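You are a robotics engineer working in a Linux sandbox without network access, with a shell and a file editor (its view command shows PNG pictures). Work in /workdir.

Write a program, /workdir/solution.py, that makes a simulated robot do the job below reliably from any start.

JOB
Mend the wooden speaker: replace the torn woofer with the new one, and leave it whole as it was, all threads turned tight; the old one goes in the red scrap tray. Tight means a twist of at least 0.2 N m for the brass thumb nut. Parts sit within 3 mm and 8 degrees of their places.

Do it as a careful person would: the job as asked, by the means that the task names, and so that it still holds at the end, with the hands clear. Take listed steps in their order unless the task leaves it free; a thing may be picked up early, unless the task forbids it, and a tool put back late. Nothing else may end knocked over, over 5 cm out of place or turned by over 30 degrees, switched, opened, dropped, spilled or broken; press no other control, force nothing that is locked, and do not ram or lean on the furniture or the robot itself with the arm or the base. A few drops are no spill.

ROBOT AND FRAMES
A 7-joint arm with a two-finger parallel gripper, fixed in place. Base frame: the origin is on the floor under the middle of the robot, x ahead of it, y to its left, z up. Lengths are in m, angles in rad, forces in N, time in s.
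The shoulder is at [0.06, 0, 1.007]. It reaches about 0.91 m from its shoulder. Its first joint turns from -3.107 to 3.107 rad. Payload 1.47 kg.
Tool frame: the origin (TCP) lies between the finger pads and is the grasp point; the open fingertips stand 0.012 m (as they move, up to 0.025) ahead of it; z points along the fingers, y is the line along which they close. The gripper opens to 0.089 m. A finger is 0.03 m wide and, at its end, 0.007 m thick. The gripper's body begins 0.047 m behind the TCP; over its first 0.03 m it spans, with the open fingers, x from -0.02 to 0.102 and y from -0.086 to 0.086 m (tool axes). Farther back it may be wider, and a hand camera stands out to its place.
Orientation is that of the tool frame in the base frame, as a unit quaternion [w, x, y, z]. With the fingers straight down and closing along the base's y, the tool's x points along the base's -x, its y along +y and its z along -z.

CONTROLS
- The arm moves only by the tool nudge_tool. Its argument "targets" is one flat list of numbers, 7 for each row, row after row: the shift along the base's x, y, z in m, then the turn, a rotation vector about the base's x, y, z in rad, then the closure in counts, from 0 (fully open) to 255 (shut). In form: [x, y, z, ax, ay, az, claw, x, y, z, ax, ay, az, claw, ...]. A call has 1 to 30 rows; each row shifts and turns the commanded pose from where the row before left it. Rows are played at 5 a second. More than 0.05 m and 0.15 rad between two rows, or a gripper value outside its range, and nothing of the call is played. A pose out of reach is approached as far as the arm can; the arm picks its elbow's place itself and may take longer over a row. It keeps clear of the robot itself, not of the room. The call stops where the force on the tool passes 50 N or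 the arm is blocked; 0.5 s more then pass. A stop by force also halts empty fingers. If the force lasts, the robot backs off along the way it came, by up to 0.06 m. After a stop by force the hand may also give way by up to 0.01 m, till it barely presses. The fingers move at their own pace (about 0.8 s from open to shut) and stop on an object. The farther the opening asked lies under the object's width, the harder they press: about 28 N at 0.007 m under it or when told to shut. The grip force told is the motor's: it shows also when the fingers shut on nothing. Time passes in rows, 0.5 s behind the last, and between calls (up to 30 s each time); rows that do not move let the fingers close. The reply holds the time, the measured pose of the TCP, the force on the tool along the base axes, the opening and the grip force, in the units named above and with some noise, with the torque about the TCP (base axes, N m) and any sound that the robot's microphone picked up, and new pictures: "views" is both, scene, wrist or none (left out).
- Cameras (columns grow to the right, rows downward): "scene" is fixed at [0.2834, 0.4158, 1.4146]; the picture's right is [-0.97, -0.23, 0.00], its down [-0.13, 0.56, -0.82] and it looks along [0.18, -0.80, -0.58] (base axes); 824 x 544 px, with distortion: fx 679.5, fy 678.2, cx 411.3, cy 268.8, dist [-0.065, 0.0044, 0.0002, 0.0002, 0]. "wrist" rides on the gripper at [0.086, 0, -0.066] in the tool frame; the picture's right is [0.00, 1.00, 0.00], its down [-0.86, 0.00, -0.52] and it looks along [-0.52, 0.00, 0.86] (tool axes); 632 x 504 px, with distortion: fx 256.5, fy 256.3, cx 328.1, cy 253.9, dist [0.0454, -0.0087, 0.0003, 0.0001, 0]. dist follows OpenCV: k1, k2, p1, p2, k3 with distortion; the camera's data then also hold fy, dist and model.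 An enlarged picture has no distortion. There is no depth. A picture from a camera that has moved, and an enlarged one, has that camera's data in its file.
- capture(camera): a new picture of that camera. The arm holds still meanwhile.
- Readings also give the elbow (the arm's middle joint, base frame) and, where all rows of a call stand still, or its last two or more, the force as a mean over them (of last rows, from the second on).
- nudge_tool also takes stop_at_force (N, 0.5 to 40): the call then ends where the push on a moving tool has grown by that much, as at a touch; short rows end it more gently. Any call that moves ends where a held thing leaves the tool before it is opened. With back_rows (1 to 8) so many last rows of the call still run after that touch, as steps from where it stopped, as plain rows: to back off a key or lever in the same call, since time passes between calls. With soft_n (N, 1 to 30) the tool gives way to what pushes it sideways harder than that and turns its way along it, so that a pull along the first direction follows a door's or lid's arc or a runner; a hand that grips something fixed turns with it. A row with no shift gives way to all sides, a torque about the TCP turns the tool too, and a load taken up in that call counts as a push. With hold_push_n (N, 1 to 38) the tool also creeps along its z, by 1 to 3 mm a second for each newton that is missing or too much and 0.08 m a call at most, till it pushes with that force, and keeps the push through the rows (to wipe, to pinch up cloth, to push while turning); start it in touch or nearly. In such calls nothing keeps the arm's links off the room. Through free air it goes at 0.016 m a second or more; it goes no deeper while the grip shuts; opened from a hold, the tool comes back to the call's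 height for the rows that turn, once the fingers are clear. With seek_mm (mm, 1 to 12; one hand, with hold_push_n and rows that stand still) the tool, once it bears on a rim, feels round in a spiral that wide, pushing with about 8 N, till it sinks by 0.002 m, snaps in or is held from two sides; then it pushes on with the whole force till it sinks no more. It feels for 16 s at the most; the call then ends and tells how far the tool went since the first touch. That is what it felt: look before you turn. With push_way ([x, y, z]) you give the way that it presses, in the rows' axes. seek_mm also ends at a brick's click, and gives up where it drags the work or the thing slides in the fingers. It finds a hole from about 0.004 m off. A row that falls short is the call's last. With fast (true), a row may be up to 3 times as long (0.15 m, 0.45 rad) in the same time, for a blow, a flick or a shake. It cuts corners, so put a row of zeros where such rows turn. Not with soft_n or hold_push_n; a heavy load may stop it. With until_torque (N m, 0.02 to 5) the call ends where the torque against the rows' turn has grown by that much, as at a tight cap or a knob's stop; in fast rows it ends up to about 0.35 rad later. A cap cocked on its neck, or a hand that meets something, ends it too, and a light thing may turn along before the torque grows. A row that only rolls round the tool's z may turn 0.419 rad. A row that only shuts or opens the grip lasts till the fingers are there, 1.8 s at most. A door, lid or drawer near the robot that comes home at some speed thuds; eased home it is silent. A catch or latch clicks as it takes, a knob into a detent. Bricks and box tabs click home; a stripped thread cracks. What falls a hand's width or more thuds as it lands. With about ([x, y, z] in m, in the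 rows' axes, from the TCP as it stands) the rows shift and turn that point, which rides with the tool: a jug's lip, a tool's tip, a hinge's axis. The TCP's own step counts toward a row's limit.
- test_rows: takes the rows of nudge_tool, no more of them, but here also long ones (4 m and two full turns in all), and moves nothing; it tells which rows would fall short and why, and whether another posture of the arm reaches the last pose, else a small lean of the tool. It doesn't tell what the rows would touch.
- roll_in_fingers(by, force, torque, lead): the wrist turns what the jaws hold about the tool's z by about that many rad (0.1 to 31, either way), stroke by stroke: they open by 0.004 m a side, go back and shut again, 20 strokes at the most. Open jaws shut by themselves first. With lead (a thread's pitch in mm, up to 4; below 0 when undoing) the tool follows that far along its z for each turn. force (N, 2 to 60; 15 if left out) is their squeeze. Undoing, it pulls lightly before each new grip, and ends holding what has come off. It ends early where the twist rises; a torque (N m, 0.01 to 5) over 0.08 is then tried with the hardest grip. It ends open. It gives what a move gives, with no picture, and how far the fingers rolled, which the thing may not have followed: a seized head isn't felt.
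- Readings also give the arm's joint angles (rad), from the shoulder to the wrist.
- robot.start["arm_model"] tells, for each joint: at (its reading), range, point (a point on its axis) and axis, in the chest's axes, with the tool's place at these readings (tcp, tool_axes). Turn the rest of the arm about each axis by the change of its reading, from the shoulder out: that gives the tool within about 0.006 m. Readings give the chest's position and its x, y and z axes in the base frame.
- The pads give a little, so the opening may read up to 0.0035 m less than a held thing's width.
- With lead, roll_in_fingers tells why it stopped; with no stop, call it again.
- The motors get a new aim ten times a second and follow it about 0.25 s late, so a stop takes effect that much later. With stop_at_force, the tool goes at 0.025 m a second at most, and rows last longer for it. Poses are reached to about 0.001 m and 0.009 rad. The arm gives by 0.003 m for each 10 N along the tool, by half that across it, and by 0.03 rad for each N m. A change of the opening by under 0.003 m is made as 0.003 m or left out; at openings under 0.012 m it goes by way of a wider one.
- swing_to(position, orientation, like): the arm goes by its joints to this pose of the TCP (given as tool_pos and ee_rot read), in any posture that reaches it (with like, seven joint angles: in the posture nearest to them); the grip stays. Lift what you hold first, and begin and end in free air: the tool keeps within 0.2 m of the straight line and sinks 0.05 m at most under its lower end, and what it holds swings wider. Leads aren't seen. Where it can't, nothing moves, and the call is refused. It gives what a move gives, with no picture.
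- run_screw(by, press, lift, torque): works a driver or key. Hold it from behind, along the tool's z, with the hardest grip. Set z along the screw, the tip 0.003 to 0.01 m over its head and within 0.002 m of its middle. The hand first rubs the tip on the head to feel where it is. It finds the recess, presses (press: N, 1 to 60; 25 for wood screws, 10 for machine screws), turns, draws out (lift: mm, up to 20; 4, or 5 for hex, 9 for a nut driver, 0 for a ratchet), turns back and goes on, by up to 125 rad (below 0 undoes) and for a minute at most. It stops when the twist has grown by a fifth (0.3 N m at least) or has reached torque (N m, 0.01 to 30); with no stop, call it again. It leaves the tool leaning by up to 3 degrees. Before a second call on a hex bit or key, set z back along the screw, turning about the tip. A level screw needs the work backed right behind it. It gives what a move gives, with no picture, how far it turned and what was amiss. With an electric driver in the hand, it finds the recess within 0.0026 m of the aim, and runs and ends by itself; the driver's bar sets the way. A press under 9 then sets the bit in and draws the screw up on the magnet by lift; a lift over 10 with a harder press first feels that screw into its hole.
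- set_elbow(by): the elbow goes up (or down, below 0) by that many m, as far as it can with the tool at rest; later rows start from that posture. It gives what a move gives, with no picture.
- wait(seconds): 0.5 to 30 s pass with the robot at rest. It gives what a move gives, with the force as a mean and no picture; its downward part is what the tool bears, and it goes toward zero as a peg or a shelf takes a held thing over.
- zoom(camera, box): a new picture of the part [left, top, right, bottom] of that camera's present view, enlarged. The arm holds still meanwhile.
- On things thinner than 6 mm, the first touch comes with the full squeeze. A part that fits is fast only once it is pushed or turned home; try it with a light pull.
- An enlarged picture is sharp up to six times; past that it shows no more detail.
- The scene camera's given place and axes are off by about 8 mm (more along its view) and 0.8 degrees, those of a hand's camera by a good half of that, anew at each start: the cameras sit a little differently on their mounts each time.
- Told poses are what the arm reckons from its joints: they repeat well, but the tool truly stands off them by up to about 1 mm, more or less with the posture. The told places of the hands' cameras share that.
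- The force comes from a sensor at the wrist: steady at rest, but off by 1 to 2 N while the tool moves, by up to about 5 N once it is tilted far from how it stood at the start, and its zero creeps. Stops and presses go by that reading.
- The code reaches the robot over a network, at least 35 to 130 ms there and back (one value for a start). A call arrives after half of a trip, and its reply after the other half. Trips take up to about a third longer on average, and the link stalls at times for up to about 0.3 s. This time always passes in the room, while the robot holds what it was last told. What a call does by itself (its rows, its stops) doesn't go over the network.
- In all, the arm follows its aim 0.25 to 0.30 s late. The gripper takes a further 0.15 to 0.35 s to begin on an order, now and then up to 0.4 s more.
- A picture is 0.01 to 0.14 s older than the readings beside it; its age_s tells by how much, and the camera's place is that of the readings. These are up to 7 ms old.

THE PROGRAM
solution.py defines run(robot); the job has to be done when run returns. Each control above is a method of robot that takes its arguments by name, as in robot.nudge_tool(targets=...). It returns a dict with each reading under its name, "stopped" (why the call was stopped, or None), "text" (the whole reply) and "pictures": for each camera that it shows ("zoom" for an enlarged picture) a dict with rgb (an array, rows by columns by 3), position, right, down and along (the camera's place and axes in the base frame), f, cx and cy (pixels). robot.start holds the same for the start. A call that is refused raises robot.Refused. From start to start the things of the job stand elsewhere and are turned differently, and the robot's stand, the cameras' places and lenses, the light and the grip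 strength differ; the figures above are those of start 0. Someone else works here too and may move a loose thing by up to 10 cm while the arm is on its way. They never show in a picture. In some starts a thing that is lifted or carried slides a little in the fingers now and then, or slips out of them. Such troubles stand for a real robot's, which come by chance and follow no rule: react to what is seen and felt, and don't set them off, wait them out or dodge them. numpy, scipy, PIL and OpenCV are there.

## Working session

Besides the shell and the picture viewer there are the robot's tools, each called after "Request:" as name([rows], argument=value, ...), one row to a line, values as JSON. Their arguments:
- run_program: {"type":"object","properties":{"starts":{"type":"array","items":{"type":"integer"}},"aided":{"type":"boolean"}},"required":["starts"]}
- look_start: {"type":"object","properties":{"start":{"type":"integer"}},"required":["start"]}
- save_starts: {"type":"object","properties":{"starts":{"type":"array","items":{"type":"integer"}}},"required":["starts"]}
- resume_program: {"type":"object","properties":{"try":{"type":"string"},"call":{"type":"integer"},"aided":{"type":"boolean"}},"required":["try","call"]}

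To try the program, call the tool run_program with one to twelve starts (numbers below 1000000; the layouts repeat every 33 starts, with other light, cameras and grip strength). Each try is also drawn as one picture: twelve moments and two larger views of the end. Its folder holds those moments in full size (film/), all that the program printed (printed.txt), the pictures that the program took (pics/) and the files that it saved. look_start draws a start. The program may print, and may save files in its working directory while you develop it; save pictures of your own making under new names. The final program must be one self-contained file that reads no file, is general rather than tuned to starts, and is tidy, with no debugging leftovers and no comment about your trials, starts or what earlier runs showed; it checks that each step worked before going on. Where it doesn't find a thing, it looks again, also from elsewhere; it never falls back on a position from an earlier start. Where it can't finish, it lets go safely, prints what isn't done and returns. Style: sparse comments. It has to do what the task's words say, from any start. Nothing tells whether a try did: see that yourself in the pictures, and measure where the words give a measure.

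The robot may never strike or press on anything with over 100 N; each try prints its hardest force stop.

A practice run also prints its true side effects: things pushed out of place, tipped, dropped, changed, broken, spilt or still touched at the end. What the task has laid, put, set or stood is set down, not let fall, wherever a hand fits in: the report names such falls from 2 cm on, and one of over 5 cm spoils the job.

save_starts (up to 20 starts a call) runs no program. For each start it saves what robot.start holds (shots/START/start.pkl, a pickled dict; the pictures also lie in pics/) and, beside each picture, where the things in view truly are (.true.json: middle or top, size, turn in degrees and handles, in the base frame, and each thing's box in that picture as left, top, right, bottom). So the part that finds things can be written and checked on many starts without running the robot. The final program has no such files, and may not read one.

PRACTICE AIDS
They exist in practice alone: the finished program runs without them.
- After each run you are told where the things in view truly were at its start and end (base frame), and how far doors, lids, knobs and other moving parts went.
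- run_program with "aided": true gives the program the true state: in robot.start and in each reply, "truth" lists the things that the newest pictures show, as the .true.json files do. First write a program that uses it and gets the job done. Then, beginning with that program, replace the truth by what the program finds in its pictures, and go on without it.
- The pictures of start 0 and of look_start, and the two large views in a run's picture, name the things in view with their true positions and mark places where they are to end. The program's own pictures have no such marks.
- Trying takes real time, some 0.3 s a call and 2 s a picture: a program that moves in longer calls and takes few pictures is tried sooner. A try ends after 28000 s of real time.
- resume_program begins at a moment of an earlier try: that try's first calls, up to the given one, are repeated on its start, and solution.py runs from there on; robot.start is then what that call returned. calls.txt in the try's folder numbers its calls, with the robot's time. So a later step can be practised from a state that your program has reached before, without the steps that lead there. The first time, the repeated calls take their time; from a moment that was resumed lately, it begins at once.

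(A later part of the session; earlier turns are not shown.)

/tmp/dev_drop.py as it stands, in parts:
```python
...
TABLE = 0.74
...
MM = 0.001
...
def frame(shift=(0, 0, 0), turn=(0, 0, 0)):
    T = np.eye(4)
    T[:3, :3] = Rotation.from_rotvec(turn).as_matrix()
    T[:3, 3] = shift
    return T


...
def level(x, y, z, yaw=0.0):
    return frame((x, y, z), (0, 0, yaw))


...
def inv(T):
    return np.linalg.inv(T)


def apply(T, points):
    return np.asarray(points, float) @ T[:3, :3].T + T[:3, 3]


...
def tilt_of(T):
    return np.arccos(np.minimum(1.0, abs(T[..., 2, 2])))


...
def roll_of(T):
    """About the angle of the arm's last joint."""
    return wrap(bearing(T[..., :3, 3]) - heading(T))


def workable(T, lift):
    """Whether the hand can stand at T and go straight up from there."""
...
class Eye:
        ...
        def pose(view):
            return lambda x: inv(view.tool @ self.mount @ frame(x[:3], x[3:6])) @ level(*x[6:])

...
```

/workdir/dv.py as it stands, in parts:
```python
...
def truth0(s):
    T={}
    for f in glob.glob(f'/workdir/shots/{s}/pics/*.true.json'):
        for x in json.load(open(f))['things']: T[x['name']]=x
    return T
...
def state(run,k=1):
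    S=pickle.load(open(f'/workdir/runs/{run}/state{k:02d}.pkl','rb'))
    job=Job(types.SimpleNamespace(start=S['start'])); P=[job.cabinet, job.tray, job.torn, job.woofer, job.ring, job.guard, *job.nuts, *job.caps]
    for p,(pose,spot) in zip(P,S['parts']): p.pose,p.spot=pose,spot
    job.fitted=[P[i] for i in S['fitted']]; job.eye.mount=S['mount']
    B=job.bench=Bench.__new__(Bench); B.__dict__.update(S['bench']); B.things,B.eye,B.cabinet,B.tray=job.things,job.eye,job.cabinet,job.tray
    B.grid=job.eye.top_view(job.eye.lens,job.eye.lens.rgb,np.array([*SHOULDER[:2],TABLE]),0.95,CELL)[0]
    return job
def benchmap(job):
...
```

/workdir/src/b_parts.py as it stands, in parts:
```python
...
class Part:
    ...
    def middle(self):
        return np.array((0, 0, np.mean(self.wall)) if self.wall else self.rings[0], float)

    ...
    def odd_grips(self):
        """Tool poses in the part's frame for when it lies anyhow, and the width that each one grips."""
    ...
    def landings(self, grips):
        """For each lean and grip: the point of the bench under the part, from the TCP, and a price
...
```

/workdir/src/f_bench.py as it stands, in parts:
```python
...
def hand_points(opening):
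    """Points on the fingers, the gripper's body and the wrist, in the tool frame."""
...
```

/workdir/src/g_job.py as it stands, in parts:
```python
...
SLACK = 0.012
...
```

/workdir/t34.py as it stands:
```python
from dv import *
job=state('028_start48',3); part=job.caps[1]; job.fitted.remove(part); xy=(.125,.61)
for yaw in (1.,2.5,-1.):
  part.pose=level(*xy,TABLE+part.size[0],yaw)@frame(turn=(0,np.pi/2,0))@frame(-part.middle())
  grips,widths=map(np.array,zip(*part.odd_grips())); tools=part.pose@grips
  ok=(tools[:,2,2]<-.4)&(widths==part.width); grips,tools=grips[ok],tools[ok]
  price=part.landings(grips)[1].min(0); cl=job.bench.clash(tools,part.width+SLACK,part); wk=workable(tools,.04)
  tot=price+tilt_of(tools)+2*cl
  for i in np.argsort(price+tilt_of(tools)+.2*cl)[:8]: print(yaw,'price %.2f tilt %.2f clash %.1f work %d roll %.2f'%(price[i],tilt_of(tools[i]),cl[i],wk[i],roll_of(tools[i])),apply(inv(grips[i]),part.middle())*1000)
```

```bash
cd /workdir && cat src/c_view.py src/e_eye.py; cat dv.py
```

```text
# ---------------------------------------------------------------- pictures

def gripper_blocks(opening):
    """Corners of convex blocks, in the tool frame, that cover the fingers and the gripper's body."""
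    y, tip = opening / 2, finger_length(opening) + 0.001
    levels = [[(tip, 0.016, y, y + 0.009), (tip - 0.042, 0.016, y, y + 0.014)],
              [(tip - 0.036, 0.016, y, y + 0.02), (tip - 0.058, 0.02, y - 0.006, y + 0.032),
               (-0.05, 0.022, 0.0, y + 0.04)]]
    fingers = [[(s * x, side * b, z) for z, x, *across in block for b in across for s in SIDES]
               for block in levels for side in SIDES]
    body = [(x, s * 0.06, z) for x in (-0.04, 0.026) for s in SIDES for z in (-0.046, -0.07)]
    return [*fingers, body]


def finger_length(opening):
    return np.interp(opening, (0.03, 0.045, 0.07, 0.089), (0.025, 0.0235, 0.019, 0.012))


class View:
    """A picture of the hand's camera with the tool pose it was taken from."""

    def __init__(self, picture, tool, opening, mount):
        self.tool = tool
        self.rgb = np.ascontiguousarray(picture["rgb"], np.uint8)
        self.focal = np.array([picture["f"], picture.get("fy", picture["f"])], float)
        self.centre = np.array([picture["cx"], picture["cy"]], float)
        self.dist = np.array(picture.get("dist", np.zeros(5)), float)
        self.size = np.array(self.rgb.shape[1::-1])
        self.tone = cv2.GaussianBlur((self.rgb / np.float32(255)) ** np.float32(0.7), (0, 0), 0.9)
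        slope = np.linalg.norm(self.tone[1:, ::3] - self.tone[:-1, ::3], axis=2)
        self.grain = max(float(np.percentile(slope, 40)), 0.002)
        self.fields = {}
        self.opening = opening
        self.mask(mount)

    def mask(self, mount):
        self.clear = np.zeros(self.rgb.shape[:2], np.uint8)
        self.clear[3:-3, 3:-3] = 1
        for block in gripper_blocks(self.opening):
            corners = apply(inv(mount), block)
            u = corners[:, :2] / np.maximum(corners[:, 2:], 0.004) * self.focal + self.centre
            cv2.fillConvexPoly(self.clear, cv2.convexHull(u.astype(np.int32)), 0)

    def pixels(self, points):
        depth = np.maximum(points[..., 2], 1e-4)
        x, y = points[..., 0] / depth, points[..., 1] / depth
        k1, k2, p1, p2, _ = self.dist
        rr = x * x + y * y
        gain = 1 + rr * (k1 + rr * k2)
        u = np.stack([x * gain + 2 * p1 * x * y + p2 * (rr + 2 * x * x),
                      y * gain + 2 * p2 * x * y + p1 * (rr + 2 * y * y)], -1)
        return np.where((rr < 3)[..., None], u * self.focal + self.centre, -1000.0)

    def outline(self, shape, T):
        """Pixels, normals and pixels per metre of a shape; T (or a stack) leads into the camera."""
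        turn = np.swapaxes(T[..., :3, :3], -1, -2)
        points = shape[:, :3] @ turn + T[..., None, :3, 3]
        ways = shape[:, 3:6] @ turn
        if shape[:, 6].any():
            side = np.cross(ways, points)
            points = points + side * shape[:, 6:7] / (np.linalg.norm(side, axis=-1, keepdims=True) + 1e-9)
        u = self.pixels(points)
        along = self.pixels(points + 1e-4 * ways) - u
        along /= np.linalg.norm(along, axis=-1, keepdims=True) + 1e-12
        return u, along[..., ::-1] * (-1, 1), self.focal[0] / np.maximum(points[..., 2], 0.02)

    def shown(self, shape, T, u):
        """Which points of a shape are in the picture, clear of the gripper and not turned away."""
        outward = np.cross(shape[:, 3:6], (0, 0, 1)) * shape[:, 8:]
        eye = -np.einsum("...ji,...j->...i", T[..., :3, :3], T[..., :3, 3])
        wall = eye @ outward.T > (shape[:, :3] * outward).sum(1)
        face = (eye[..., 2:] - shape[:, 2]) * shape[:, 7] >= 0
        return (face | wall) & (self.sample(self.clear, u) > 0)

    def sample(self, image, u):
        flat = u.reshape(-1, u.shape[-2], 2).astype(np.float32)
        values = cv2.remap(image, flat[..., 0], flat[..., 1], cv2.INTER_LINEAR)
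        return values.reshape(u.shape[:-1] + image.shape[2:])

    def edges(self, shape, T, span):
        """The edge next to each point of the shape, sought within span metres along its normal."""
        u, normal, scale = self.outline(shape, T)
        width = np.clip(span * scale, 1.5, 40)[:, None]
        steps = np.arange(-np.ceil(width.max()) - 1, np.ceil(width.max()) + 1.1, 0.5)
        track = u[:, None] + steps[:, None] * normal[:, None]
        along = (normal[:, ::-1] * (1, -1))[:, None]
        profile = sum(self.sample(self.tone, track + k * along) for k in (-2, -1, 0, 1, 2)) / 5
        slope = np.linalg.norm(profile[:, 2:] - profile[:, :-2], axis=2)
        before, here, after, steps = slope[:, :-2], slope[:, 1:-1], slope[:, 2:], steps[2:-2]
        peak = (here >= before) & (here > after) & (here > 1.5 * self.grain) & (abs(steps) <= width)
        peak &= (self.sample(self.clear, track[:, 2:-2]) > 0) & self.shown(shape, T, u)[:, None]
        best = np.argmax(peak * np.sqrt(here) * np.exp(-(steps / width) ** 2), 1)
        pick = np.arange(len(best)), best
        bend = np.minimum(before[pick] - 2 * here[pick] + after[pick], -1e-9)
        offset = steps[best] + np.clip(0.25 * (before[pick] - after[pick]) / bend, -0.5, 0.5)
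        return u + offset[:, None] * normal, normal, scale, peak[pick]

    def match(self, shape, T, blur=0):
        """How well the picture's edges run along the part of the shape that shows, up to 1."""
        if blur not in self.fields:
            edges = edge_field(self.tone, self.grain)
            self.fields[blur] = cv2.GaussianBlur(edges, (0, 0), blur) if blur else edges
        u, normal, _ = self.outline(shape, T)
        edges, shown = self.sample(self.fields[blur], u), self.shown(shape, T, u)
        nx, ny = normal[..., 0], normal[..., 1]
        agreement = edges[..., 0] * (nx * nx - ny * ny) + edges[..., 1] * 2 * nx * ny
        return share_of(agreement, shown)

    def nearness(self, shape, poses, reach):
        """As match, for many poses, but any edge within reach pixels that runs the right way counts."""
        angles = np.arange(8) * np.pi / 4
        agreement = edge_field(self.tone, self.grain) @ np.float32([np.cos(angles), np.sin(angles)])
        disc = cv2.getStructuringElement(cv2.MORPH_ELLIPSE, (2 * round(reach) + 1,) * 2)
        near = np.dstack([cv2.blur(cv2.dilate(np.maximum(agreement[..., k], 0) ** 2, disc), (round(reach) + 1,) * 2)
                          for k in range(8)])
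        scores = []
        for T in np.array_split(poses, 1 + len(poses) // 1000):
            u, normal, _ = self.outline(shape, T)
            x, y = np.moveaxis(np.clip(u + 0.5, 0, self.size - 1).astype(int), -1, 0)
            way = np.round(np.arctan2(normal[..., 1], normal[..., 0]) * 8 / np.pi).astype(int) % 8
            scores.append(share_of(near[y, x, way], self.shown(shape, T, u)))
        return np.concatenate(scores)


def share_of(agreement, shown):
    return (agreement * shown).sum(-1) / (0.75 * shown.sum(-1) + 0.25 * shown.shape[-1])


def edge_field(tone, grain):
    """Edge directions as doubled angles, of length near 1 on the crest of a clear edge."""
    gx = cv2.Sobel(tone, cv2.CV_32F, 1, 0, scale=0.125)
    gy = cv2.Sobel(tone, cv2.CV_32F, 0, 1, scale=0.125)
    xx, yy, xy = (gx * gx).sum(2), (gy * gy).sum(2), (gx * gy).sum(2)
    power = xx + yy
    norm = 0.5 * power + 0.5 * cv2.dilate(power, np.ones((5, 5), np.uint8)) + (2 * grain) ** 2
    return np.dstack([(xx - yy) / norm, 2 * xy / norm]).astype(np.float32)


def fit(sights, start, sigma, spans):
    """Robust least squares on edge distances. sights: (view, shape, params -> pose in camera)."""
    start, sigma = np.array(start, float), np.array(sigma, float)
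    x = start.copy()
    for span in spans:
        found = [view.edges(shape, pose(x), span) for view, shape, pose in sights]

        def misses(x):
            return np.concatenate([
                (((view.outline(shape, pose(x))[0] - u) * normal).sum(1) / scale)[ok]
                for (view, shape, pose), (u, normal, scale, ok) in zip(sights, found)])

        pixel = np.concatenate([1 / scale[ok] for _, _, scale, ok in found])
        if len(pixel) < 8:
            break
        slack = np.maximum(span / 4, 0.6 * pixel)
        miss = misses(x)
        J = np.stack([(misses(x + 1e-5 * e) - miss) / 1e-5 for e in np.eye(len(x))], 1)
        step = np.zeros(len(x))
        for _ in range(8):
            left = (miss + J @ step) / slack
            weight = 1 / (2 * slack * (1 + left ** 2)) ** 2
            step = -np.linalg.solve((J.T * weight) @ J + np.diag(sigma ** -2),
                                    (J.T * weight) @ miss + (x - start) / sigma ** 2)
        x = x + step
    return x


# ---------------------------------------------------------------- finding things

def colour_of(rgb):
    red, green, blue = np.moveaxis(np.asarray(rgb, float) + 4, -1, 0)
    deep_red = (red > 1.75 * green) & (red > 1.6 * blue) & (green < 1.4 * blue)
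    glare = (green > 180) & (blue > 0.85 * red) | (green > 235)
    return {"deep red": deep_red,
            "red": glare | deep_red | (red > 1.25 * green) & (green < 1.08 * blue),
            "brass": glare | (green > 1.3 * blue) & (red > 0.95 * green),
            "black": glare | (red < 1.25 * green) & (green < 1.25 * blue)}


def best_of(found):
    return max([(None, 0.0), *found], key=lambda pose_and_score: pose_and_score[1])


class Eye:
    """The hand's camera: its place on the gripper, and what its pictures show."""

    def __init__(self, arm):
        self.arm = arm
        picture = arm.robot.start["pictures"]["wrist"]
        camera = frame(picture["position"])
        camera[:3, :3] = Rotation.from_matrix(
            np.stack([picture["right"], picture["down"], picture["along"]], 1)).as_matrix()
        self.mount = inv(arm.tool) @ camera
        self.lens = View(picture, arm.tool, arm.opening, self.mount)

    def into(self, view, T=np.eye(4)):
        return inv(view.tool @ self.mount) @ T

    def look(self, points=None, margin=0.012):
        """A picture; enlarged round the given points if there are any."""
        arm, box = self.arm, None
        if points is not None:
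            near = apply(self.into(arm), points)
            u = self.lens.pixels(near)
            u = u[(u[:, 0] > -999) & (near[:, 2] > 0.02)]
            if len(u):
                pad = margin * self.lens.focal[0] / np.median(near[:, 2])
                low, high = np.maximum(u.min(0) - pad, 0), np.minimum(u.max(0) + pad, self.lens.size)
                share = max(*(high - low) / self.lens.size, 0.2)
                if share < 0.75:
                    size = share * self.lens.size
                    corner = np.clip((low + high - size) / 2, 0, self.lens.size - size)
                    box = [int(v) for v in (*corner, *corner + size)]
        reply = arm.robot.zoom(camera="wrist", box=box) if box else arm.robot.capture(camera="wrist")
        keep(reply, arm, self.mount)  #dbg
        return View(next(iter(reply["pictures"].values())), arm.tool, arm.opening, self.mount)

    def top_view(self, view, image, centre, span, cell):
        """The picture laid flat on the level of centre: grid points, values, and which are seen."""
        ticks = np.arange(-round(span / cell), round(span / cell) + 1) * cell
        grid = np.dstack([*np.meshgrid(ticks, ticks), np.zeros((len(ticks),) * 2)]) + centre
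        u = view.pixels(apply(self.into(view), grid))
        return grid, view.sample(image, u), view.sample(view.clear, u) > 0

    def guesses(self, view, part, centre, span, count):
        """Likely places for the centre of a part's circles, at the height of centre."""
        radii = part.rings[1]
        distance = np.linalg.norm(apply(self.into(view), centre))
        cell = max(0.8 * distance / view.focal[0], min(radii[0] / 14, 2 * MM), span / 400)
        grid, tone, seen = self.top_view(view, view.tone, centre, span + radii[0], cell)
        edges = cv2.GaussianBlur(edge_field(tone, view.grain) * seen[..., None], (0, 0), 1.0)
        half = int(max(radii) / cell) + 2
        x, y = np.meshgrid(*[np.arange(-half, half + 1)] * 2)
        band = sum(np.maximum(0, 1 - abs(np.hypot(x, y) - r / cell)) for r in radii)
        angle = 2 * np.arctan2(y, x)
        votes = sum(cv2.filter2D(edges[..., k], -1, band * wave(angle), borderType=cv2.BORDER_CONSTANT)
                    for k, wave in enumerate((np.cos, np.sin)))
        votes[np.linalg.norm(grid - centre, axis=2) > span] = 0
        peaks = (votes == ndimage.maximum_filter(votes, 7)) & (votes > 0)
        return grid[peaks][np.argsort(-votes[peaks])[:count]]

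    def refine(self, views, shape, T, sigma, spans):
        """The pose near T that fits the pictures best; sigma: doubt in x, y, z and about them."""
        sights = [(view, shape, lambda x, C=self.into(view, T): C @ frame(x[:3], x[3:])) for view in views]
        x = fit(sights, np.zeros(6), np.maximum(sigma, 1e-6), spans)
        return T @ frame(x[:3], x[3:])

    def score(self, view, part, T):
        return float(view.match(part.shape, self.into(view, T)))

    def rating(self, views, part, T):
        """The score in several pictures; for a small part, less what it would score on the clutter beside it."""
        def best(shifts):
            shifts = frames(np.pad(shifts, ((0, 0), (0, 4))))
            return np.mean([view.match(part.shape, shifts @ self.into(view, T)).max() for view in views])

        near = best(np.mgrid[-5:6, -5:6].reshape(2, -1).T * 0.2 * MM)
        return 1.5 * near - best(circle(0, 0, 0, 3 * MM, 32)[:, :2]) if part.wall else near

    def colours(self, view, points):
        u = view.pixels(apply(self.into(view), points))
        x, y = np.clip(u + 0.5, 0, view.size - 1).astype(int).T
        return view.rgb[y, x]

    def has_colour(self, views, part, T):
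        inside = join(*[circle(0, 0, z, 0.7 * part.size[0], 16) for z in np.linspace(0, part.size[2], 3)])
        colours = colour_of([self.colours(view, apply(T, inside[:, :3])) for view in views])
        return not part.colour or colours[part.colour].mean() > 0.4

    def changes(self, old, new, part):
        """Where a picture has the part's colour and differs from an earlier one from the same place."""
        lens = np.array([[new.focal[0], 0, new.centre[0]], [0, new.focal[1], new.centre[1]], [0, 0, 1]])
        step = self.into(new, old.tool @ self.mount)
        warp = lens @ (step[:3, :3] + np.outer(step[:3, 3], (0, 0, 1 / 0.3))) @ inv(lens)
        before = cv2.warpPerspective(old.tone, warp, new.size.tolist(), borderMode=cv2.BORDER_REPLICATE)
        before *= np.median((new.tone + 0.01) / (before + 0.01), (0, 1))
        square = np.ones((3, 3), np.uint8)
        excess = np.maximum(cv2.erode(before, square) - new.tone, new.tone - cv2.dilate(before, square))
        return (excess.max(2) > 0.05) & colour_of(new.rgb).get(part.colour, True)

    def track(self, views, part, T, sizes, pivot=None):
        """The pose and score of a part that may have left T by shifts and turns of these sizes."""
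        pivot = T if pivot is None else pivot
        random, shifts = np.random.default_rng(0), np.zeros((1, 6))
        pixels = MM * views[0].focal[0] / np.linalg.norm(self.into(views[0], T)[:3, 3])
        sparse = part.shape[::1 + len(part.shape) // 150]
        for spread, blur, kept in ((1, 0.8, 60), (0.3, 0.5, 30), (0.15, 0.3, 15), (0.08, 0.2, 1)):
            shifts = np.repeat(shifts, 3000 // len(shifts), 0)
            shifts += random.uniform(-spread, spread, shifts.shape) * sizes
            poses = pivot @ frames(shifts) @ inv(pivot) @ T
            order = np.argsort(-sum(view.match(sparse, self.into(view, poses), round(blur * pixels, 1))
                                    for view in views))
            shifts = shifts[order[:kept]]
        sigma = np.ravel(np.abs(np.reshape(sizes, (2, 3)) @ (inv(pivot) @ T)[:3, :3])) / 3
        spans = np.array([2, 1, 0.6] if part.repeat else [1, 0.5]) * MM
        stayed, shifted = (self.refine(views, part.shape, P, sigma, spans) for P in (T, poses[order[0]]))
        scores = [np.mean([self.score(view, part, P) for view in views]) for P in (stayed, shifted)]
        return (shifted, scores[1]) if scores[1] > scores[0] + 0.04 else (stayed, scores[0])

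    def scan(self, views, part, middles, random):
        """The pose and score of a part that lies anyhow, with its circles' centre near one of these points."""
        if part.colour:
            middles = middles[np.all([colour_of(self.colours(view, middles))[part.colour] for view in views], 0)]
        if not len(middles):
            return None, 0.0
        size, count = part.size[0], min(20 * len(middles), 150000)
        middles = random.choice(middles, count)
        tilts = abs(random.normal(0, 0.55, count)) * (random.random(count) < 0.7)
        if part.wall:
            part = replace(part, shape=part.solid)
            tilts += random.choice([0, np.pi / 2, np.pi], count)
        turns = np.stack([random.uniform(0, 2 * np.pi, count), tilts, random.uniform(0, 2 * np.pi, count)], 1)
        poses = frames(np.hstack([middles, Rotation.from_euler("ZYZ", turns).as_rotvec()]))
        to_foot = frame(-part.middle())
        sparse = placed(to_foot, part.shape[::1 + len(part.shape) // 50])
        pixels = views[0].focal[0] / np.linalg.norm(apply(self.into(views[0]), middles.mean(0)))
        reach = 1.5 * MM + 0.06 * size
        for kept in (3000, 1500, 600, 300, 150, 60, 30):
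            scores = sum(view.nearness(sparse, self.into(view, poses), reach * pixels) for view in views)
            for view in views:
                seen = self.into(view, poses)
                facing = -(seen[:, :3, 2] * seen[:, :3, 3]).sum(1) / np.linalg.norm(seen[:, :3, 3], axis=1)
                scores *= 1 if part.wall else np.clip(5 * facing - 1, 0, 1)
            best = poses[np.argsort(-scores)[:kept]]
            poses = np.repeat(best, 4 + 12000 // kept, 0)
            steps = random.normal(0, 0.7 * reach, (len(poses), 6)) / np.repeat((1, 0.6 * size), 3)
            steps[::4, 5] *= 10
            poses = np.concatenate([best, poses @ frames(steps)])
            reach *= 0.72
        sizes = np.array([1, 1, 1, 1 / size, 1 / size, bool(part.repeat) / size]) * (MM + 0.02 * size)
        others = best[0] @ np.array([frame(turn=(np.pi, 0, 0))] if part.wall else
                                    [level(0, 0, 0, yaw) for yaw in np.arange(0.2, 6.1, 0.03)])
        other = others[np.argmax(sum(view.match(part.shape, self.into(view, others @ to_foot), 1.0) for view in views))]
        found = [self.track(views, part, P @ to_foot, sizes, P)[0] for P in (best[0], other)]
        return best_of((T, self.rating(views, part, T)) for T in found if self.has_colour(views, part, T))

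    def search(self, view, part, near, span, count=6, barred=lambda T: False):
        """The best pose, and its score, of a part standing level at the height of near."""
        middle = np.array(part.rings[0])
        yaws = np.arange(0, part.repeat, 0.03) if part.repeat else [0.0]
        centre = np.array([*near[:2], near[2] + middle[2]])
        best = None, 0.0
        for place in self.guesses(view, part, centre, span + middle[0], count):
            poses = np.array([level(*place, yaw) @ frame(-middle) for yaw in yaws])
            T = poses[np.argmax(view.match(part.shape, self.into(view, poses), 1.0))]
            if barred(T):
                continue
            size = min(part.size[0] / 4, 3 * MM)
            T = self.refine([view], part.shape, T, (4 * MM, 4 * MM, 2 * MM, 0, 0, 0.05 * bool(part.repeat)),
                            (size, size / 2, size / 3))
            score = self.score(view, part, T)
            if score > best[1]:
                best = T, score
        return best

    def search_tray(self, view, tray, near, span):
        centre = np.array([*near[:2], TABLE + tray.rings[0][2]])
        grid, rgb, seen = self.top_view(view, view.rgb, centre, span + 0.12, 2 * MM)
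        labels, count = ndimage.label(ndimage.binary_closing(colour_of(rgb)["deep red"] & seen, iterations=2))
        sizes = np.bincount(labels.ravel(), minlength=count + 1) * (2 * MM) ** 2
        best = None, 0.0
        for label in np.flatnonzero(sizes[1:] > 0.008) + 1:
            middle, (a, b), angle = cv2.minAreaRect(grid[labels == label][:, :2].astype(np.float32))
            if abs(max(a, b) - 2 * tray.size[0]) > 0.03 or abs(min(a, b) - 2 * tray.size[1]) > 0.03:
                continue
            T = level(*middle, TABLE, np.radians(angle + 90 * (b > a)))
            T = self.refine([view], tray.shape, T, (0.01, 0.01, 2 * MM, 0, 0, 0.1), (8 * MM, 4 * MM, 2 * MM))
            score = self.score(view, tray, T)
            if score > best[1]:
                best = T, score
        return best

    def calibrate(self, shape, sightings):
        """Finds the camera's true place on the hand, and a thing's pose, from several views of it."""
        corners = np.array([(0.1 * a, 0.07 * b, 0.1) for a in SIDES for b in SIDES])
        seen = [apply(self.into(view, T), corners) for view, T in sightings]
        first = sightings[0][1]
        start = np.array([0] * 6 + [*first[:2, 3], TABLE, yaw_of(first)])
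        sigma = np.array([0.01] * 3 + [0.015] * 3 + [0.03, 0.03, 0.2 * MM, 0.1])

        def pose(view):
            return lambda x: inv(view.tool @ self.mount @ frame(x[:3], x[3:6])) @ level(*x[6:])

        def misses(x):
            apart = [apply(pose(view)(x), corners) - points for (view, _), points in zip(sightings, seen)]
            return np.concatenate([np.ravel(apart) / MM, (x - start) / sigma])

        x = least_squares(misses, start, x_scale=sigma, loss="soft_l1").x
        log('calib0', x * 1000, np.abs(misses(x)[:-10]).max())  #dbg
        x = fit([(view, shape, pose(view)) for view, _ in sightings], x, sigma, np.array([2, 1, 0.7, 0.7]) * MM)
        log('calib1', x * 1000)  #dbg
        self.mount = self.mount @ frame(x[:3], x[3:6])
        return level(*x[6:])
import glob,pickle,os
log=lambda *a: None
keep=keepmap=pp=diff=truth=brief=log
exec(''.join(open(f).read() for f in sorted(glob.glob('/workdir/src/[a-y]_*.py'))))
np.set_printoptions(precision=4,suppress=True,linewidth=170)
def load(n): return pickle.load(open(glob.glob(f'/workdir/runs/{n}*/log.pkl')[0],'rb'))
def oldview(P,w=.089,m=None):
    T=np.eye(4); T[:3,:3]=P['tR']; T[:3,3]=P['tp']; return View(P,T,w,M1 if m is None else m)
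def draw(v,shape,T,col=(0,255,0),im=None,g=1):
    im=((v.rgb/255.)**g*255).astype(np.uint8) if im is None else im
    for u in v.outline(shape,T)[0]:
        if abs(u).max()<3000: cv2.circle(im,tuple(int(k) for k in np.round(u*16)),12,col,-1,cv2.LINE_AA,4)
    return im
def sheet(ims,cols,name='m.png',sc=1):
    ims=[cv2.resize(i,None,fx=sc,fy=sc,interpolation=cv2.INTER_AREA) for i in ims] if sc!=1 else ims
    h=max(i.shape[0] for i in ims); w=max(i.shape[1] for i in ims); rows=(len(ims)+cols-1)//cols
    W=np.zeros((rows*h,cols*w,3),np.uint8)
    for k,i in enumerate(ims): W[k//cols*h:k//cols*h+i.shape[0],k%cols*w:k%cols*w+i.shape[1]]=i
    cv2.imwrite('/workdir/'+name,W[...,::-1])
M0=np.eye(4); c_,s_=np.cos(np.radians(31.1)),np.sin(np.radians(31.1)); M0[:3,:3]=np.array([[0,1,0],[-c_,0,-s_],[-s_,0,c_]]).T; M0[:3,3]=[.0864,0,-.067]

M1,CAB1=pickle.load(open('/workdir/cal1.pkl','rb'))
import json,types,time
def truth0(s):
    T={}
    for f in glob.glob(f'/workdir/shots/{s}/pics/*.true.json'):
        for x in json.load(open(f))['things']: T[x['name']]=x
    return T
def survey(s):
    D=pickle.load(open(glob.glob(f'/workdir/runs/01[234]_start{s}/survey.pkl')[0],'rb'))
    arm=Arm(types.SimpleNamespace(start=D['start'])); eye=Eye(arm)
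    return eye,[View(P,P['tool'],.089,eye.mount) for P in D['views']]
def views(run):
    out=[]
    with open(glob.glob(f'/workdir/runs/{run}/views.pkl')[0],'rb') as f:
        while True:
            try: P=pickle.load(f)
            except EOFError: return out
            P['rgb']=cv2.imdecode(P['rgb'],1); v=View(P,P['tool'],P['opening'],P['mount']); v.P=P; out.append(v)
def mkeye(mount,lens=None):
    e=Eye.__new__(Eye); e.mount=mount.copy(); e.lens=lens; return e
def raw(run):
    out=[]
    with open(glob.glob(f'/workdir/runs/{run}/views.pkl')[0],'rb') as f:
        while True:
            try: out.append(pickle.load(f))
            except EOFError: return out
def mkview(P):
    P=dict(P,rgb=cv2.imdecode(P['rgb'],1)); v=View(P,P['tool'],P['opening'],P['mount']); v.P=P; return v
def state(run,k=1):
    S=pickle.load(open(f'/workdir/runs/{run}/state{k:02d}.pkl','rb'))
    job=Job(types.SimpleNamespace(start=S['start'])); P=[job.cabinet, job.tray, job.torn, job.woofer, job.ring, job.guard, *job.nuts, *job.caps]
    for p,(pose,spot) in zip(P,S['parts']): p.pose,p.spot=pose,spot
    job.fitted=[P[i] for i in S['fitted']]; job.eye.mount=S['mount']
    B=job.bench=Bench.__new__(Bench); B.__dict__.update(S['bench']); B.things,B.eye,B.cabinet,B.tray=job.things,job.eye,job.cabinet,job.tray
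    B.grid=job.eye.top_view(job.eye.lens,job.eye.lens.rgb,np.array([*SHOULDER[:2],TABLE]),0.95,CELL)[0]
    return job
def benchmap(job):
    B=job.bench
    im=np.zeros(B.bare.shape+(3,),np.uint8); im[B.top]=60; im[B.bare]=200; im[B.heights>0]=(120,60,60)
    for t in job.things[:3]: im[footprint(t,t.pose,B.grid,0)]=(0,160,0)
    for p in job.things:
        if p.spot is not None: im[footprint(p,p.spot,B.grid,0)]=(0,0,255) if p is not job.woofer else (255,0,255)
    r=radius(B.grid); im[(abs(r-.69)<.003)|(abs(r-.3)<.003)|(abs(abs(bearing(B.grid))-1.93)*r<.003)]=(255,255,0)
    return im[::-1].copy()
```

```bash
cd /workdir && time python t33.py; time python t34.py
```

```text
028_start48 black cap up pick tilt 0.04 w 0.016 [-5.  0. 25.] | put lean 0.04 askew 0.00 fall 0.0 True [0.08 0.58] 0.3 0.8 s
028_start48 black cap side pick tilt 0.55 w 0.016 [-15.   -0.   23.7] | put lean 1.15 askew 0.91 fall 0.0 False [0.08  0.575] 0.3 0.6 s
028_start48 black cap down pick tilt 0.58 w 0.016 [-5.   0.  26.7] | put lean 1.15 askew 1.41 fall 0.0 False [0.085 0.58 ] 0.3 0.5 s
028_start48 thumb nut up pick tilt 0.04 w 0.025 [-5.   0.  20.7] | put lean 0.04 askew 0.00 fall 0.0 True [0.495 0.53 ] 0.3 0.6 s
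028_start48 thumb nut side pick tilt 0.55 w 0.025 [-15.    0.   21.8] | put lean 1.15 askew 0.91 fall 0.0 False [0.07  0.585] 0.3 0.5 s
028_start48 thumb nut down pick tilt 0.08 w 0.025 [-5.   0.  23.7] | put lean 1.15 askew 1.91 fall 0.0 False [0.07 0.59] 0.3 0.5 s
028_start116 black cap up pick tilt 0.04 w 0.016 [-5.  0. 25.] | put lean 0.04 askew 0.00 fall 0.0 True [0.4 0.6] 0.3 0.7 s
028_start116 black cap side pick tilt 0.55 w 0.016 [-15.   -0.   23.7] | put lean 1.10 askew 0.96 fall -0.0 False [0.365 0.615] 0.3 3.5 s
028_start116 black cap down pick tilt 0.58 w 0.016 [-5.   0.  26.7] | put lean 0.95 askew 1.61 fall 0.0 False [0.675 0.3  ] 0.3 12.6 s
028_start116 thumb nut up pick tilt 0.04 w 0.025 [-5.   0.  20.7] | put lean 0.04 askew 0.00 fall 0.0 True [0.4 0.6] 0.3 0.6 s
028_start116 thumb nut side pick tilt 0.28 w 0.025 [-5.  -0.  21.8] | put lean 1.00 askew 0.66 fall -0.0 False [0.365 0.615] 0.3 10.0 s
028_start116 thumb nut down pick tilt 0.08 w 0.025 [-5.   0.  23.7] | put lean 1.00 askew 2.06 fall 0.0 False [0.37  0.615] 0.3 9.3 s
028_start116 black cap up pick tilt 0.04 w 0.016 [-5.  0. 25.] | put lean 0.04 askew 0.00 fall 0.0 True [0.4 0.6] 0.3 0.7 s
028_start116 black cap side pick tilt 0.55 w 0.016 [-15.   -0.   23.7] | put lean 1.10 askew 0.96 fall -0.0 False [0.365 0.615] 0.3 3.0 s
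028_start116 black cap down pick tilt 0.58 w 0.016 [-5.  -0.  26.7] | put lean 0.95 askew 1.61 fall 0.0 False [0.37  0.615] 0.3 11.7 s
028_start116 thumb nut up pick tilt 0.04 w 0.025 [-5.   0.  20.7] | put lean 0.04 askew 0.00 fall 0.0 True [0.385 0.605] 0.3 0.7 s
028_start116 thumb nut side pick tilt 0.32 w 0.025 [-15.   -0.   20.7] | put lean 1.10 askew 0.66 fall -0.0 False [0.36  0.615] 0.3 4.0 s
028_start116 thumb nut down pick tilt 0.08 w 0.025 [-5.   0.  23.7] | put lean 1.00 askew 2.06 fall 0.0 False [0.37  0.615] 0.3 8.7 s
1.0 price 0.56 tilt 0.31 clash 3.9 work 1 roll 0.46 [-5.     -0.     23.9587]
1.0 price 0.86 tilt 0.21 clash 3.0 work 1 roll 0.46 [-5.     -0.     23.1864]
1.0 price 1.16 tilt 0.11 clash 2.4 work 1 roll 0.46 [-5.     -0.     20.8972]
1.0 price 1.16 tilt 0.11 clash 2.4 work 1 roll 0.46 [-5.      0.     22.3972]
1.0 price 0.87 tilt 0.21 clash 3.5 work 1 roll 0.46 [-5.     -0.     21.6864]
1.0 price 1.16 tilt 0.11 clash 3.0 work 1 roll 0.45 [-15.      -0.      20.8972]
1.0 price 1.46 tilt 0.01 clash 2.3 work 1 roll 0.46 [-5.      0.     20.0991]
1.0 price 1.46 tilt 0.01 clash 2.3 work 1 roll 0.46 [-5.      0.     21.5991]
2.5 price 0.56 tilt 0.31 clash 2.5 work 1 roll -1.02 [-5.     -0.     23.9587]
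2.5 price 0.33 tilt 0.41 clash 3.7 work 1 roll -1.02 [-5.      0.     24.7064]
2.5 price 0.86 tilt 0.21 clash 2.3 work 1 roll -1.02 [-5.     -0.     23.1864]
2.5 price 0.87 tilt 0.21 clash 2.7 work 1 roll -1.02 [-5.     -0.     21.6864]
2.5 price 0.24 tilt 0.51 clash 4.8 work 1 roll -1.01 [-5.      0.     25.4221]
2.5 price 1.16 tilt 0.11 clash 2.3 work 1 roll -1.02 [-5.      0.     22.3972]
2.5 price 1.16 tilt 0.11 clash 2.3 work 1 roll -1.03 [-5.     -0.     20.8972]
2.5 price 1.16 tilt 0.11 clash 2.6 work 1 roll -1.01 [-15.      -0.      20.8972]
-1.0 price 0.56 tilt 0.31 clash 2.5 work 1 roll 2.45 [-5.     -0.     23.9587]
-1.0 price 0.33 tilt 0.41 clash 3.5 work 1 roll 2.45 [-5.      0.     24.7064]
-1.0 price 0.86 tilt 0.21 clash 2.2 work 1 roll 2.45 [-5.     -0.     23.1864]
-1.0 price 0.87 tilt 0.21 clash 2.6 work 1 roll 2.45 [-5.     -0.     21.6864]
-1.0 price 0.24 tilt 0.51 clash 4.7 work 1 roll 2.45 [-5.      0.     25.4221]
-1.0 price 1.16 tilt 0.11 clash 2.3 work 1 roll 2.46 [-5.     -0.     20.8972]
-1.0 price 1.16 tilt 0.11 clash 2.3 work 1 roll 2.46 [-5.      0.     22.3972]
-1.0 price 1.16 tilt 0.11 clash 2.5 work 1 roll 2.45 [-15.      -0.      20.8972]
real	1m15.276s
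user	1m14.101s
sys	0m0.760s

real	0m1.432s
user	0m1.549s
sys	0m0.079s
```

```bash
cd /workdir && cat > t34.py <<'EOF'
from dv import *
def parts(B,tools,opening,part):
    local, terrain = hand_points(opening), B.terrain(part)
    points = local @ np.swapaxes(tools[:, :3, :3], 1, 2) + tools[:, None, :3, 3]
    cells, z = B.cells(points), points[..., 2] - MM
    ground = np.where(local[:, 2] > -0.04, terrain[cells], ndimage.maximum_filter(terrain, 5)[cells])
    unknown = TABLE + B.heights[cells] > np.maximum(z, TABLE)
    return np.maximum(ground - z, 0).max(1) / MM, unknown.sum(1), [local[u][:1] for u in unknown], [local[np.argmax(g)] for g in ground-z]
job=state('028_start48',3); xy=(.125,.61)
for part,att in ((job.caps[1],'side'),(job.nuts[1],'side'),(job.nuts[1],'down')):
 if part in job.fitted: job.fitted.remove(part)
 for yaw in (1.,):
  part.pose=level(*xy,TABLE+part.size[0],yaw)@frame(turn=(0,np.pi/2,0))@frame(-part.middle()) if att=='side' else level(*xy,TABLE+part.size[2])@frame(turn=(0,np.pi,0))
  grips,widths=map(np.array,zip(*part.odd_grips())); tools=part.pose@grips
  ok=(tools[:,2,2]<-.4)&(widths==part.width)&workable(tools,.04); grips,tools=grips[ok],tools[ok]
  price=part.landings(grips)[1].min(0); a,b,c,d=parts(job.bench,tools,part.width+SLACK,part)
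  seen=set()
  for i in np.argsort(price+tilt_of(tools)+.5*a+.001*b):
    key=tuple(np.round(apply(inv(grips[i]),part.middle())*1000,1))
    if key in seen: continue
    seen.add(key)
    print(part.name,att,'price %.2f tilt %.2f clash %.1f unk %d roll %.2f'%(price[i],tilt_of(tools[i]),a[i],b[i],roll_of(tools[i])),apply(inv(grips[i]),part.middle())*1000,c[i],d[i])
    if len(seen)>11: break
cv2.imwrite('m.png',cv2.resize(benchmap(job)[...,::-1],None,fx=2,fy=2,interpolation=0))
EOF
python t34.py
```

```text
black cap side price 0.56 tilt 0.31 clash 0.1 unk 57 roll 0.46 [-5.     -0.     23.9587] [[ 0.0375  0.062  -0.047 ]] [0.015 0.014 0.025]
black cap side price 0.86 tilt 0.21 clash 0.0 unk 33 roll 0.46 [-5.     -0.     23.1864] [[ 0.06    0.0372 -0.047 ]] [0.015 0.014 0.025]
black cap side price 1.16 tilt 0.11 clash 0.0 unk 14 roll 0.46 [-5.     -0.     20.8972] [[ 0.06    0.0372 -0.047 ]] [0.015 0.014 0.025]
black cap side price 1.16 tilt 0.11 clash 0.0 unk 14 roll 0.46 [-5.      0.     22.3972] [[ 0.06    0.0372 -0.047 ]] [0.015 0.014 0.025]
black cap side price 0.87 tilt 0.21 clash 0.5 unk 32 roll 0.46 [-5.     -0.     21.6864] [[ 0.06    0.0372 -0.047 ]] [0.015 0.014 0.025]
black cap side price 1.46 tilt 0.01 clash 0.0 unk 9 roll 0.46 [-5.      0.     20.0991] [[ 0.06   0.062 -0.047]] [0.015 0.014 0.025]
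black cap side price 1.46 tilt 0.01 clash 0.0 unk 9 roll 0.46 [-5.      0.     21.5991] [[ 0.06   0.062 -0.047]] [0.015 0.014 0.025]
black cap side price 1.46 tilt 0.01 clash 0.0 unk 11 roll 0.45 [-15.       0.      20.0991] [[ 0.06    0.0372 -0.047 ]] [0.015 0.014 0.025]
black cap side price 1.16 tilt 0.11 clash 0.4 unk 19 roll 0.45 [-15.      -0.      20.8972] [[ 0.06   -0.0124 -0.047 ]] [0.015 0.014 0.025]
black cap side price 0.70 tilt 0.31 clash 1.6 unk 60 roll 0.46 [-5.     -0.     22.4587] [[ 0.0375  0.062  -0.047 ]] [0.015 0.014 0.025]
black cap side price 1.76 tilt 0.09 clash 0.0 unk 8 roll 0.46 [-5.  -0.  22.2] [[ 0.0825 -0.0124 -0.047 ]] [-0.015  0.014  0.025]
black cap side price 1.76 tilt 0.09 clash 0.0 unk 8 roll 0.46 [-5.  -0.  20.7] [[ 0.0825 -0.0124 -0.047 ]] [-0.015  0.014  0.025]
thumb nut side price 0.56 tilt 0.31 clash 0.0 unk 57 roll 0.46 [-5.      0.     22.6525] [[ 0.0375  0.062  -0.047 ]] [0.015  0.0187 0.025 ]
thumb nut side price 0.61 tilt 0.31 clash 0.0 unk 58 roll 0.46 [-5.      0.     21.1525] [[ 0.0375  0.062  -0.047 ]] [0.015  0.0187 0.025 ]
thumb nut side price 0.86 tilt 0.21 clash 0.0 unk 32 roll 0.46 [-5.      0.     20.7905] [[ 0.06    0.0372 -0.047 ]] [0.015  0.0187 0.025 ]
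thumb nut side price 0.86 tilt 0.21 clash 0.0 unk 33 roll 0.46 [-5.      0.     22.2905] [[ 0.06    0.0372 -0.047 ]] [0.015  0.0187 0.025 ]
thumb nut side price 0.86 tilt 0.21 clash 0.0 unk 45 roll 0.45 [-15.      -0.      20.7905] [[ 0.0375  0.062  -0.047 ]] [0.015  0.0187 0.025 ]
thumb nut side price 1.16 tilt 0.11 clash 0.0 unk 14 roll 0.46 [-5.      0.     21.9206] [[ 0.06    0.0372 -0.047 ]] [0.015  0.0187 0.025 ]
thumb nut side price 1.16 tilt 0.11 clash 0.0 unk 14 roll 0.46 [-5.     -0.     20.4206] [[ 0.06    0.0372 -0.047 ]] [0.015  0.0187 0.025 ]
thumb nut side price 1.16 tilt 0.11 clash 0.0 unk 19 roll 0.45 [-15.      -0.      20.4206] [[ 0.06   -0.0124 -0.047 ]] [0.015  0.0187 0.025 ]
thumb nut side price 0.56 tilt 0.31 clash 0.9 unk 69 roll 0.45 [-15.       0.      21.1525] [[ 0.0375  0.0372 -0.047 ]] [0.015  0.0187 0.025 ]
thumb nut side price 1.21 tilt 0.21 clash 0.0 unk 30 roll 0.46 [-5.      0.     17.7905] [[ 0.06    0.0372 -0.047 ]] [0.015  0.0187 0.025 ]
thumb nut side price 1.46 tilt 0.01 clash 0.0 unk 9 roll 0.46 [-5.     -0.     21.5465] [[ 0.06   0.062 -0.047]] [0.015  0.0187 0.025 ]
thumb nut side price 1.46 tilt 0.01 clash 0.0 unk 9 roll 0.46 [-5.      0.     20.0465] [[ 0.06   0.062 -0.047]] [0.015  0.0187 0.025 ]
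thumb nut down price 5.66 tilt 0.18 clash 0.2 unk 0 roll -2.45 [-5.     -0.     25.1873] [] [0.015  0.0187 0.025 ]
thumb nut down price 5.96 tilt 0.08 clash 0.0 unk 0 roll -2.46 [-5.    -0.    23.737] [] [0.015  0.0187 0.025 ]
thumb nut down price 6.20 tilt 0.00 clash 0.0 unk 0 roll -0.89 [-5.    0.   23.75] [] [-0.015   0.0187  0.025 ]
thumb nut down price 6.20 tilt 0.00 clash 0.0 unk 9 roll -2.19 [-5.    0.   25.25] [[-0.07   0.065 -0.2  ]] [-0.015   0.0187  0.025 ]
thumb nut down price 5.28 tilt 1.10 clash 0.0 unk 0 roll 1.49 [-15.      0.     21.701] [] [-0.015   0.0187  0.025 ]
thumb nut down price 5.58 tilt 1.00 clash 0.0 unk 0 roll 1.48 [-15.       0.      22.0261] [] [-0.015   0.0187  0.025 ]
thumb nut down price 6.20 tilt 0.00 clash 1.0 unk 0 roll -2.46 [-5.    0.   20.75] [] [-0.015   0.0187  0.025 ]
thumb nut down price 5.36 tilt 0.28 clash 2.2 unk 0 roll -2.45 [-5.     -0.     25.1006] [] [0.015  0.0187 0.025 ]
thumb nut down price 5.88 tilt 0.90 clash 0.0 unk 0 roll 1.22 [-15.     -0.     22.331] [] [-0.015   0.0187  0.025 ]
thumb nut down price 6.18 tilt 0.80 clash 0.0 unk 0 roll -0.11 [-15.      -0.      22.6127] [] [-0.015   0.0187  0.025 ]
thumb nut down price 5.96 tilt 0.08 clash 2.7 unk 0 roll -2.46 [-5.    -0.    20.737] [] [0.015  0.0187 0.025 ]
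thumb nut down price 5.36 tilt 0.28 clash 3.7 unk 0 roll -1.92 [-5.     -0.     23.6006] [] [0.015  0.0187 0.025 ]
```

View /workdir/m.png

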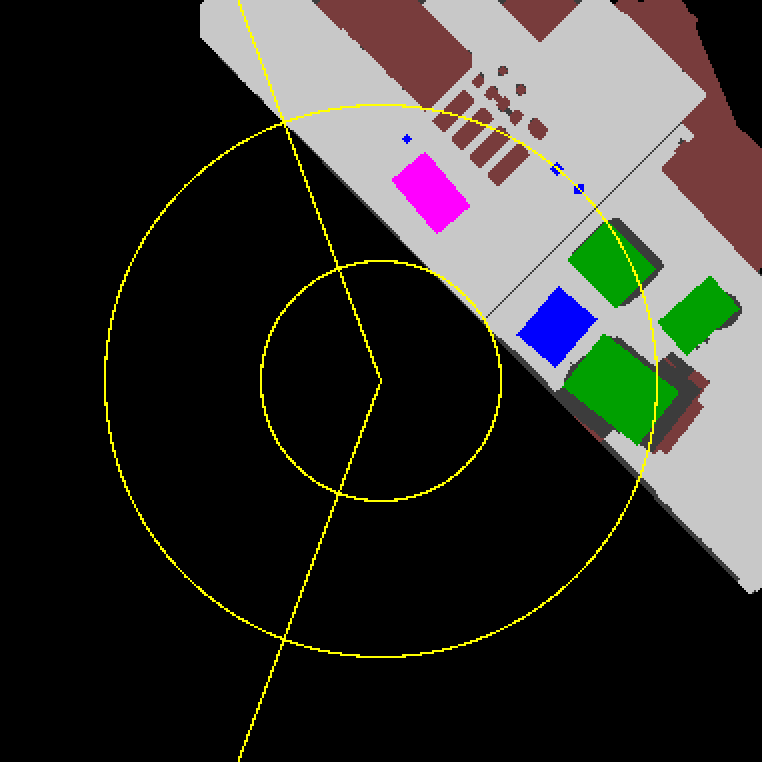

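```bash
cd /workdir && python - <<'EOF'
from dv import *
import collections
C=collections.defaultdict(list)
for s in range(33):
    for n,x in truth0(s).items():
        C[n].append(x)
for n,L in C.items():
    x=L[0]; print(len(L),n,{k:v for k,v in x.items() if k in('size','centre','top')})
EOF
cat t30.py; ls runs | sed 's/_start.*//' | uniq -c | tail -20; du -sh runs
```

```text
33 speaker cabinet {'centre': [0.344, -0.394, 0.796], 'size': [0.24, 0.17, 0.113]}
33 woofer {'centre': [0.614, -0.434, 0.774], 'size': [0.145, 0.112, 0.069]}
33 clamp ring {'centre': [0.343, -0.358, 0.832], 'size': [0.127, 0.16, 0.012]}
33 brass thumb nut {'centre': [0.412, -0.356, 0.845], 'size': [0.026, 0.026, 0.014]}
33 red terminal cap {'centre': [0.327, -0.437, 0.836], 'size': [0.016, 0.016, 0.019]}
33 black terminal cap {'centre': [0.363, -0.436, 0.836], 'size': [0.016, 0.016, 0.019]}
33 wire guard {'centre': [0.344, -0.394, 0.852], 'size': [0.224, 0.154, 0.057]}
33 torn woofer {'centre': [0.344, -0.375, 0.806], 'size': [0.145, 0.112, 0.069]}
32 scrap tray {'top': [0.56, -0.145, 0.744], 'size': [0.169, 0.134]}
11 red scrap tray {'centre': [0.569, 0.364, 0.755], 'size': [0.175, 0.14, 0.03]}
8 blue channel board {'centre': [0.38, 0.54, 0.756], 'size': [0.034, 0.108, 0.032]}
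7 green channel board {'centre': [0.334, 0.656, 0.756], 'size': [0.034, 0.108, 0.032]}
6 needle meter {'centre': [0.449, 0.69, 0.751], 'size': [0.048, 0.03, 0.021]}
1 yellow fader cap {'centre': [0.363, 0.69, 0.746], 'size': [0.014, 0.022, 0.013]}
1 body sleeve {'centre': [0.75, 0.141, 0.775], 'size': [0.054, 0.054, 0.07]}
from dv import *
import sys,time
last={}
for f in sorted(glob.glob('runs/*/state01.pkl')):
    r=f.split('/')[1]; last[int(r.split('start')[1])%33]=r
for l,r in sorted(last.items()):
    try: job=state(r)
    except Exception as e: print(l,r,'skip',e); continue
    B=job.bench
    if not hasattr(B,'top'): B.top=hull(np.argwhere(B.bare),B.bare.shape)
    B.brink=np.exp(-ndimage.distance_transform_edt(B.top) * CELL / 0.07)
    for m in MARGINS:
        ok=job.plan_spots(m)
        if ok: break
    g=job.choose_grip(job.woofer)[0]
    print(l,r,m,ok,'woofer r %.2f lean %.2f'%(radius(job.woofer.pose[:3,3]),tilt_of(g)),'bearings',np.round([bearing(p.spot[:3,3]) for p in job.things if p.spot is not None],2),flush=True)
      1 010
      1 011
     12 012
     12 013
      9 014
      4 015
      4 016
      4 017
      4 018
      4 019
      4 020
      8 021
      4 022
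      4 023
      8 024
     12 025
      4 026
     12 027
     12 028
      1 029
13G	runs
```

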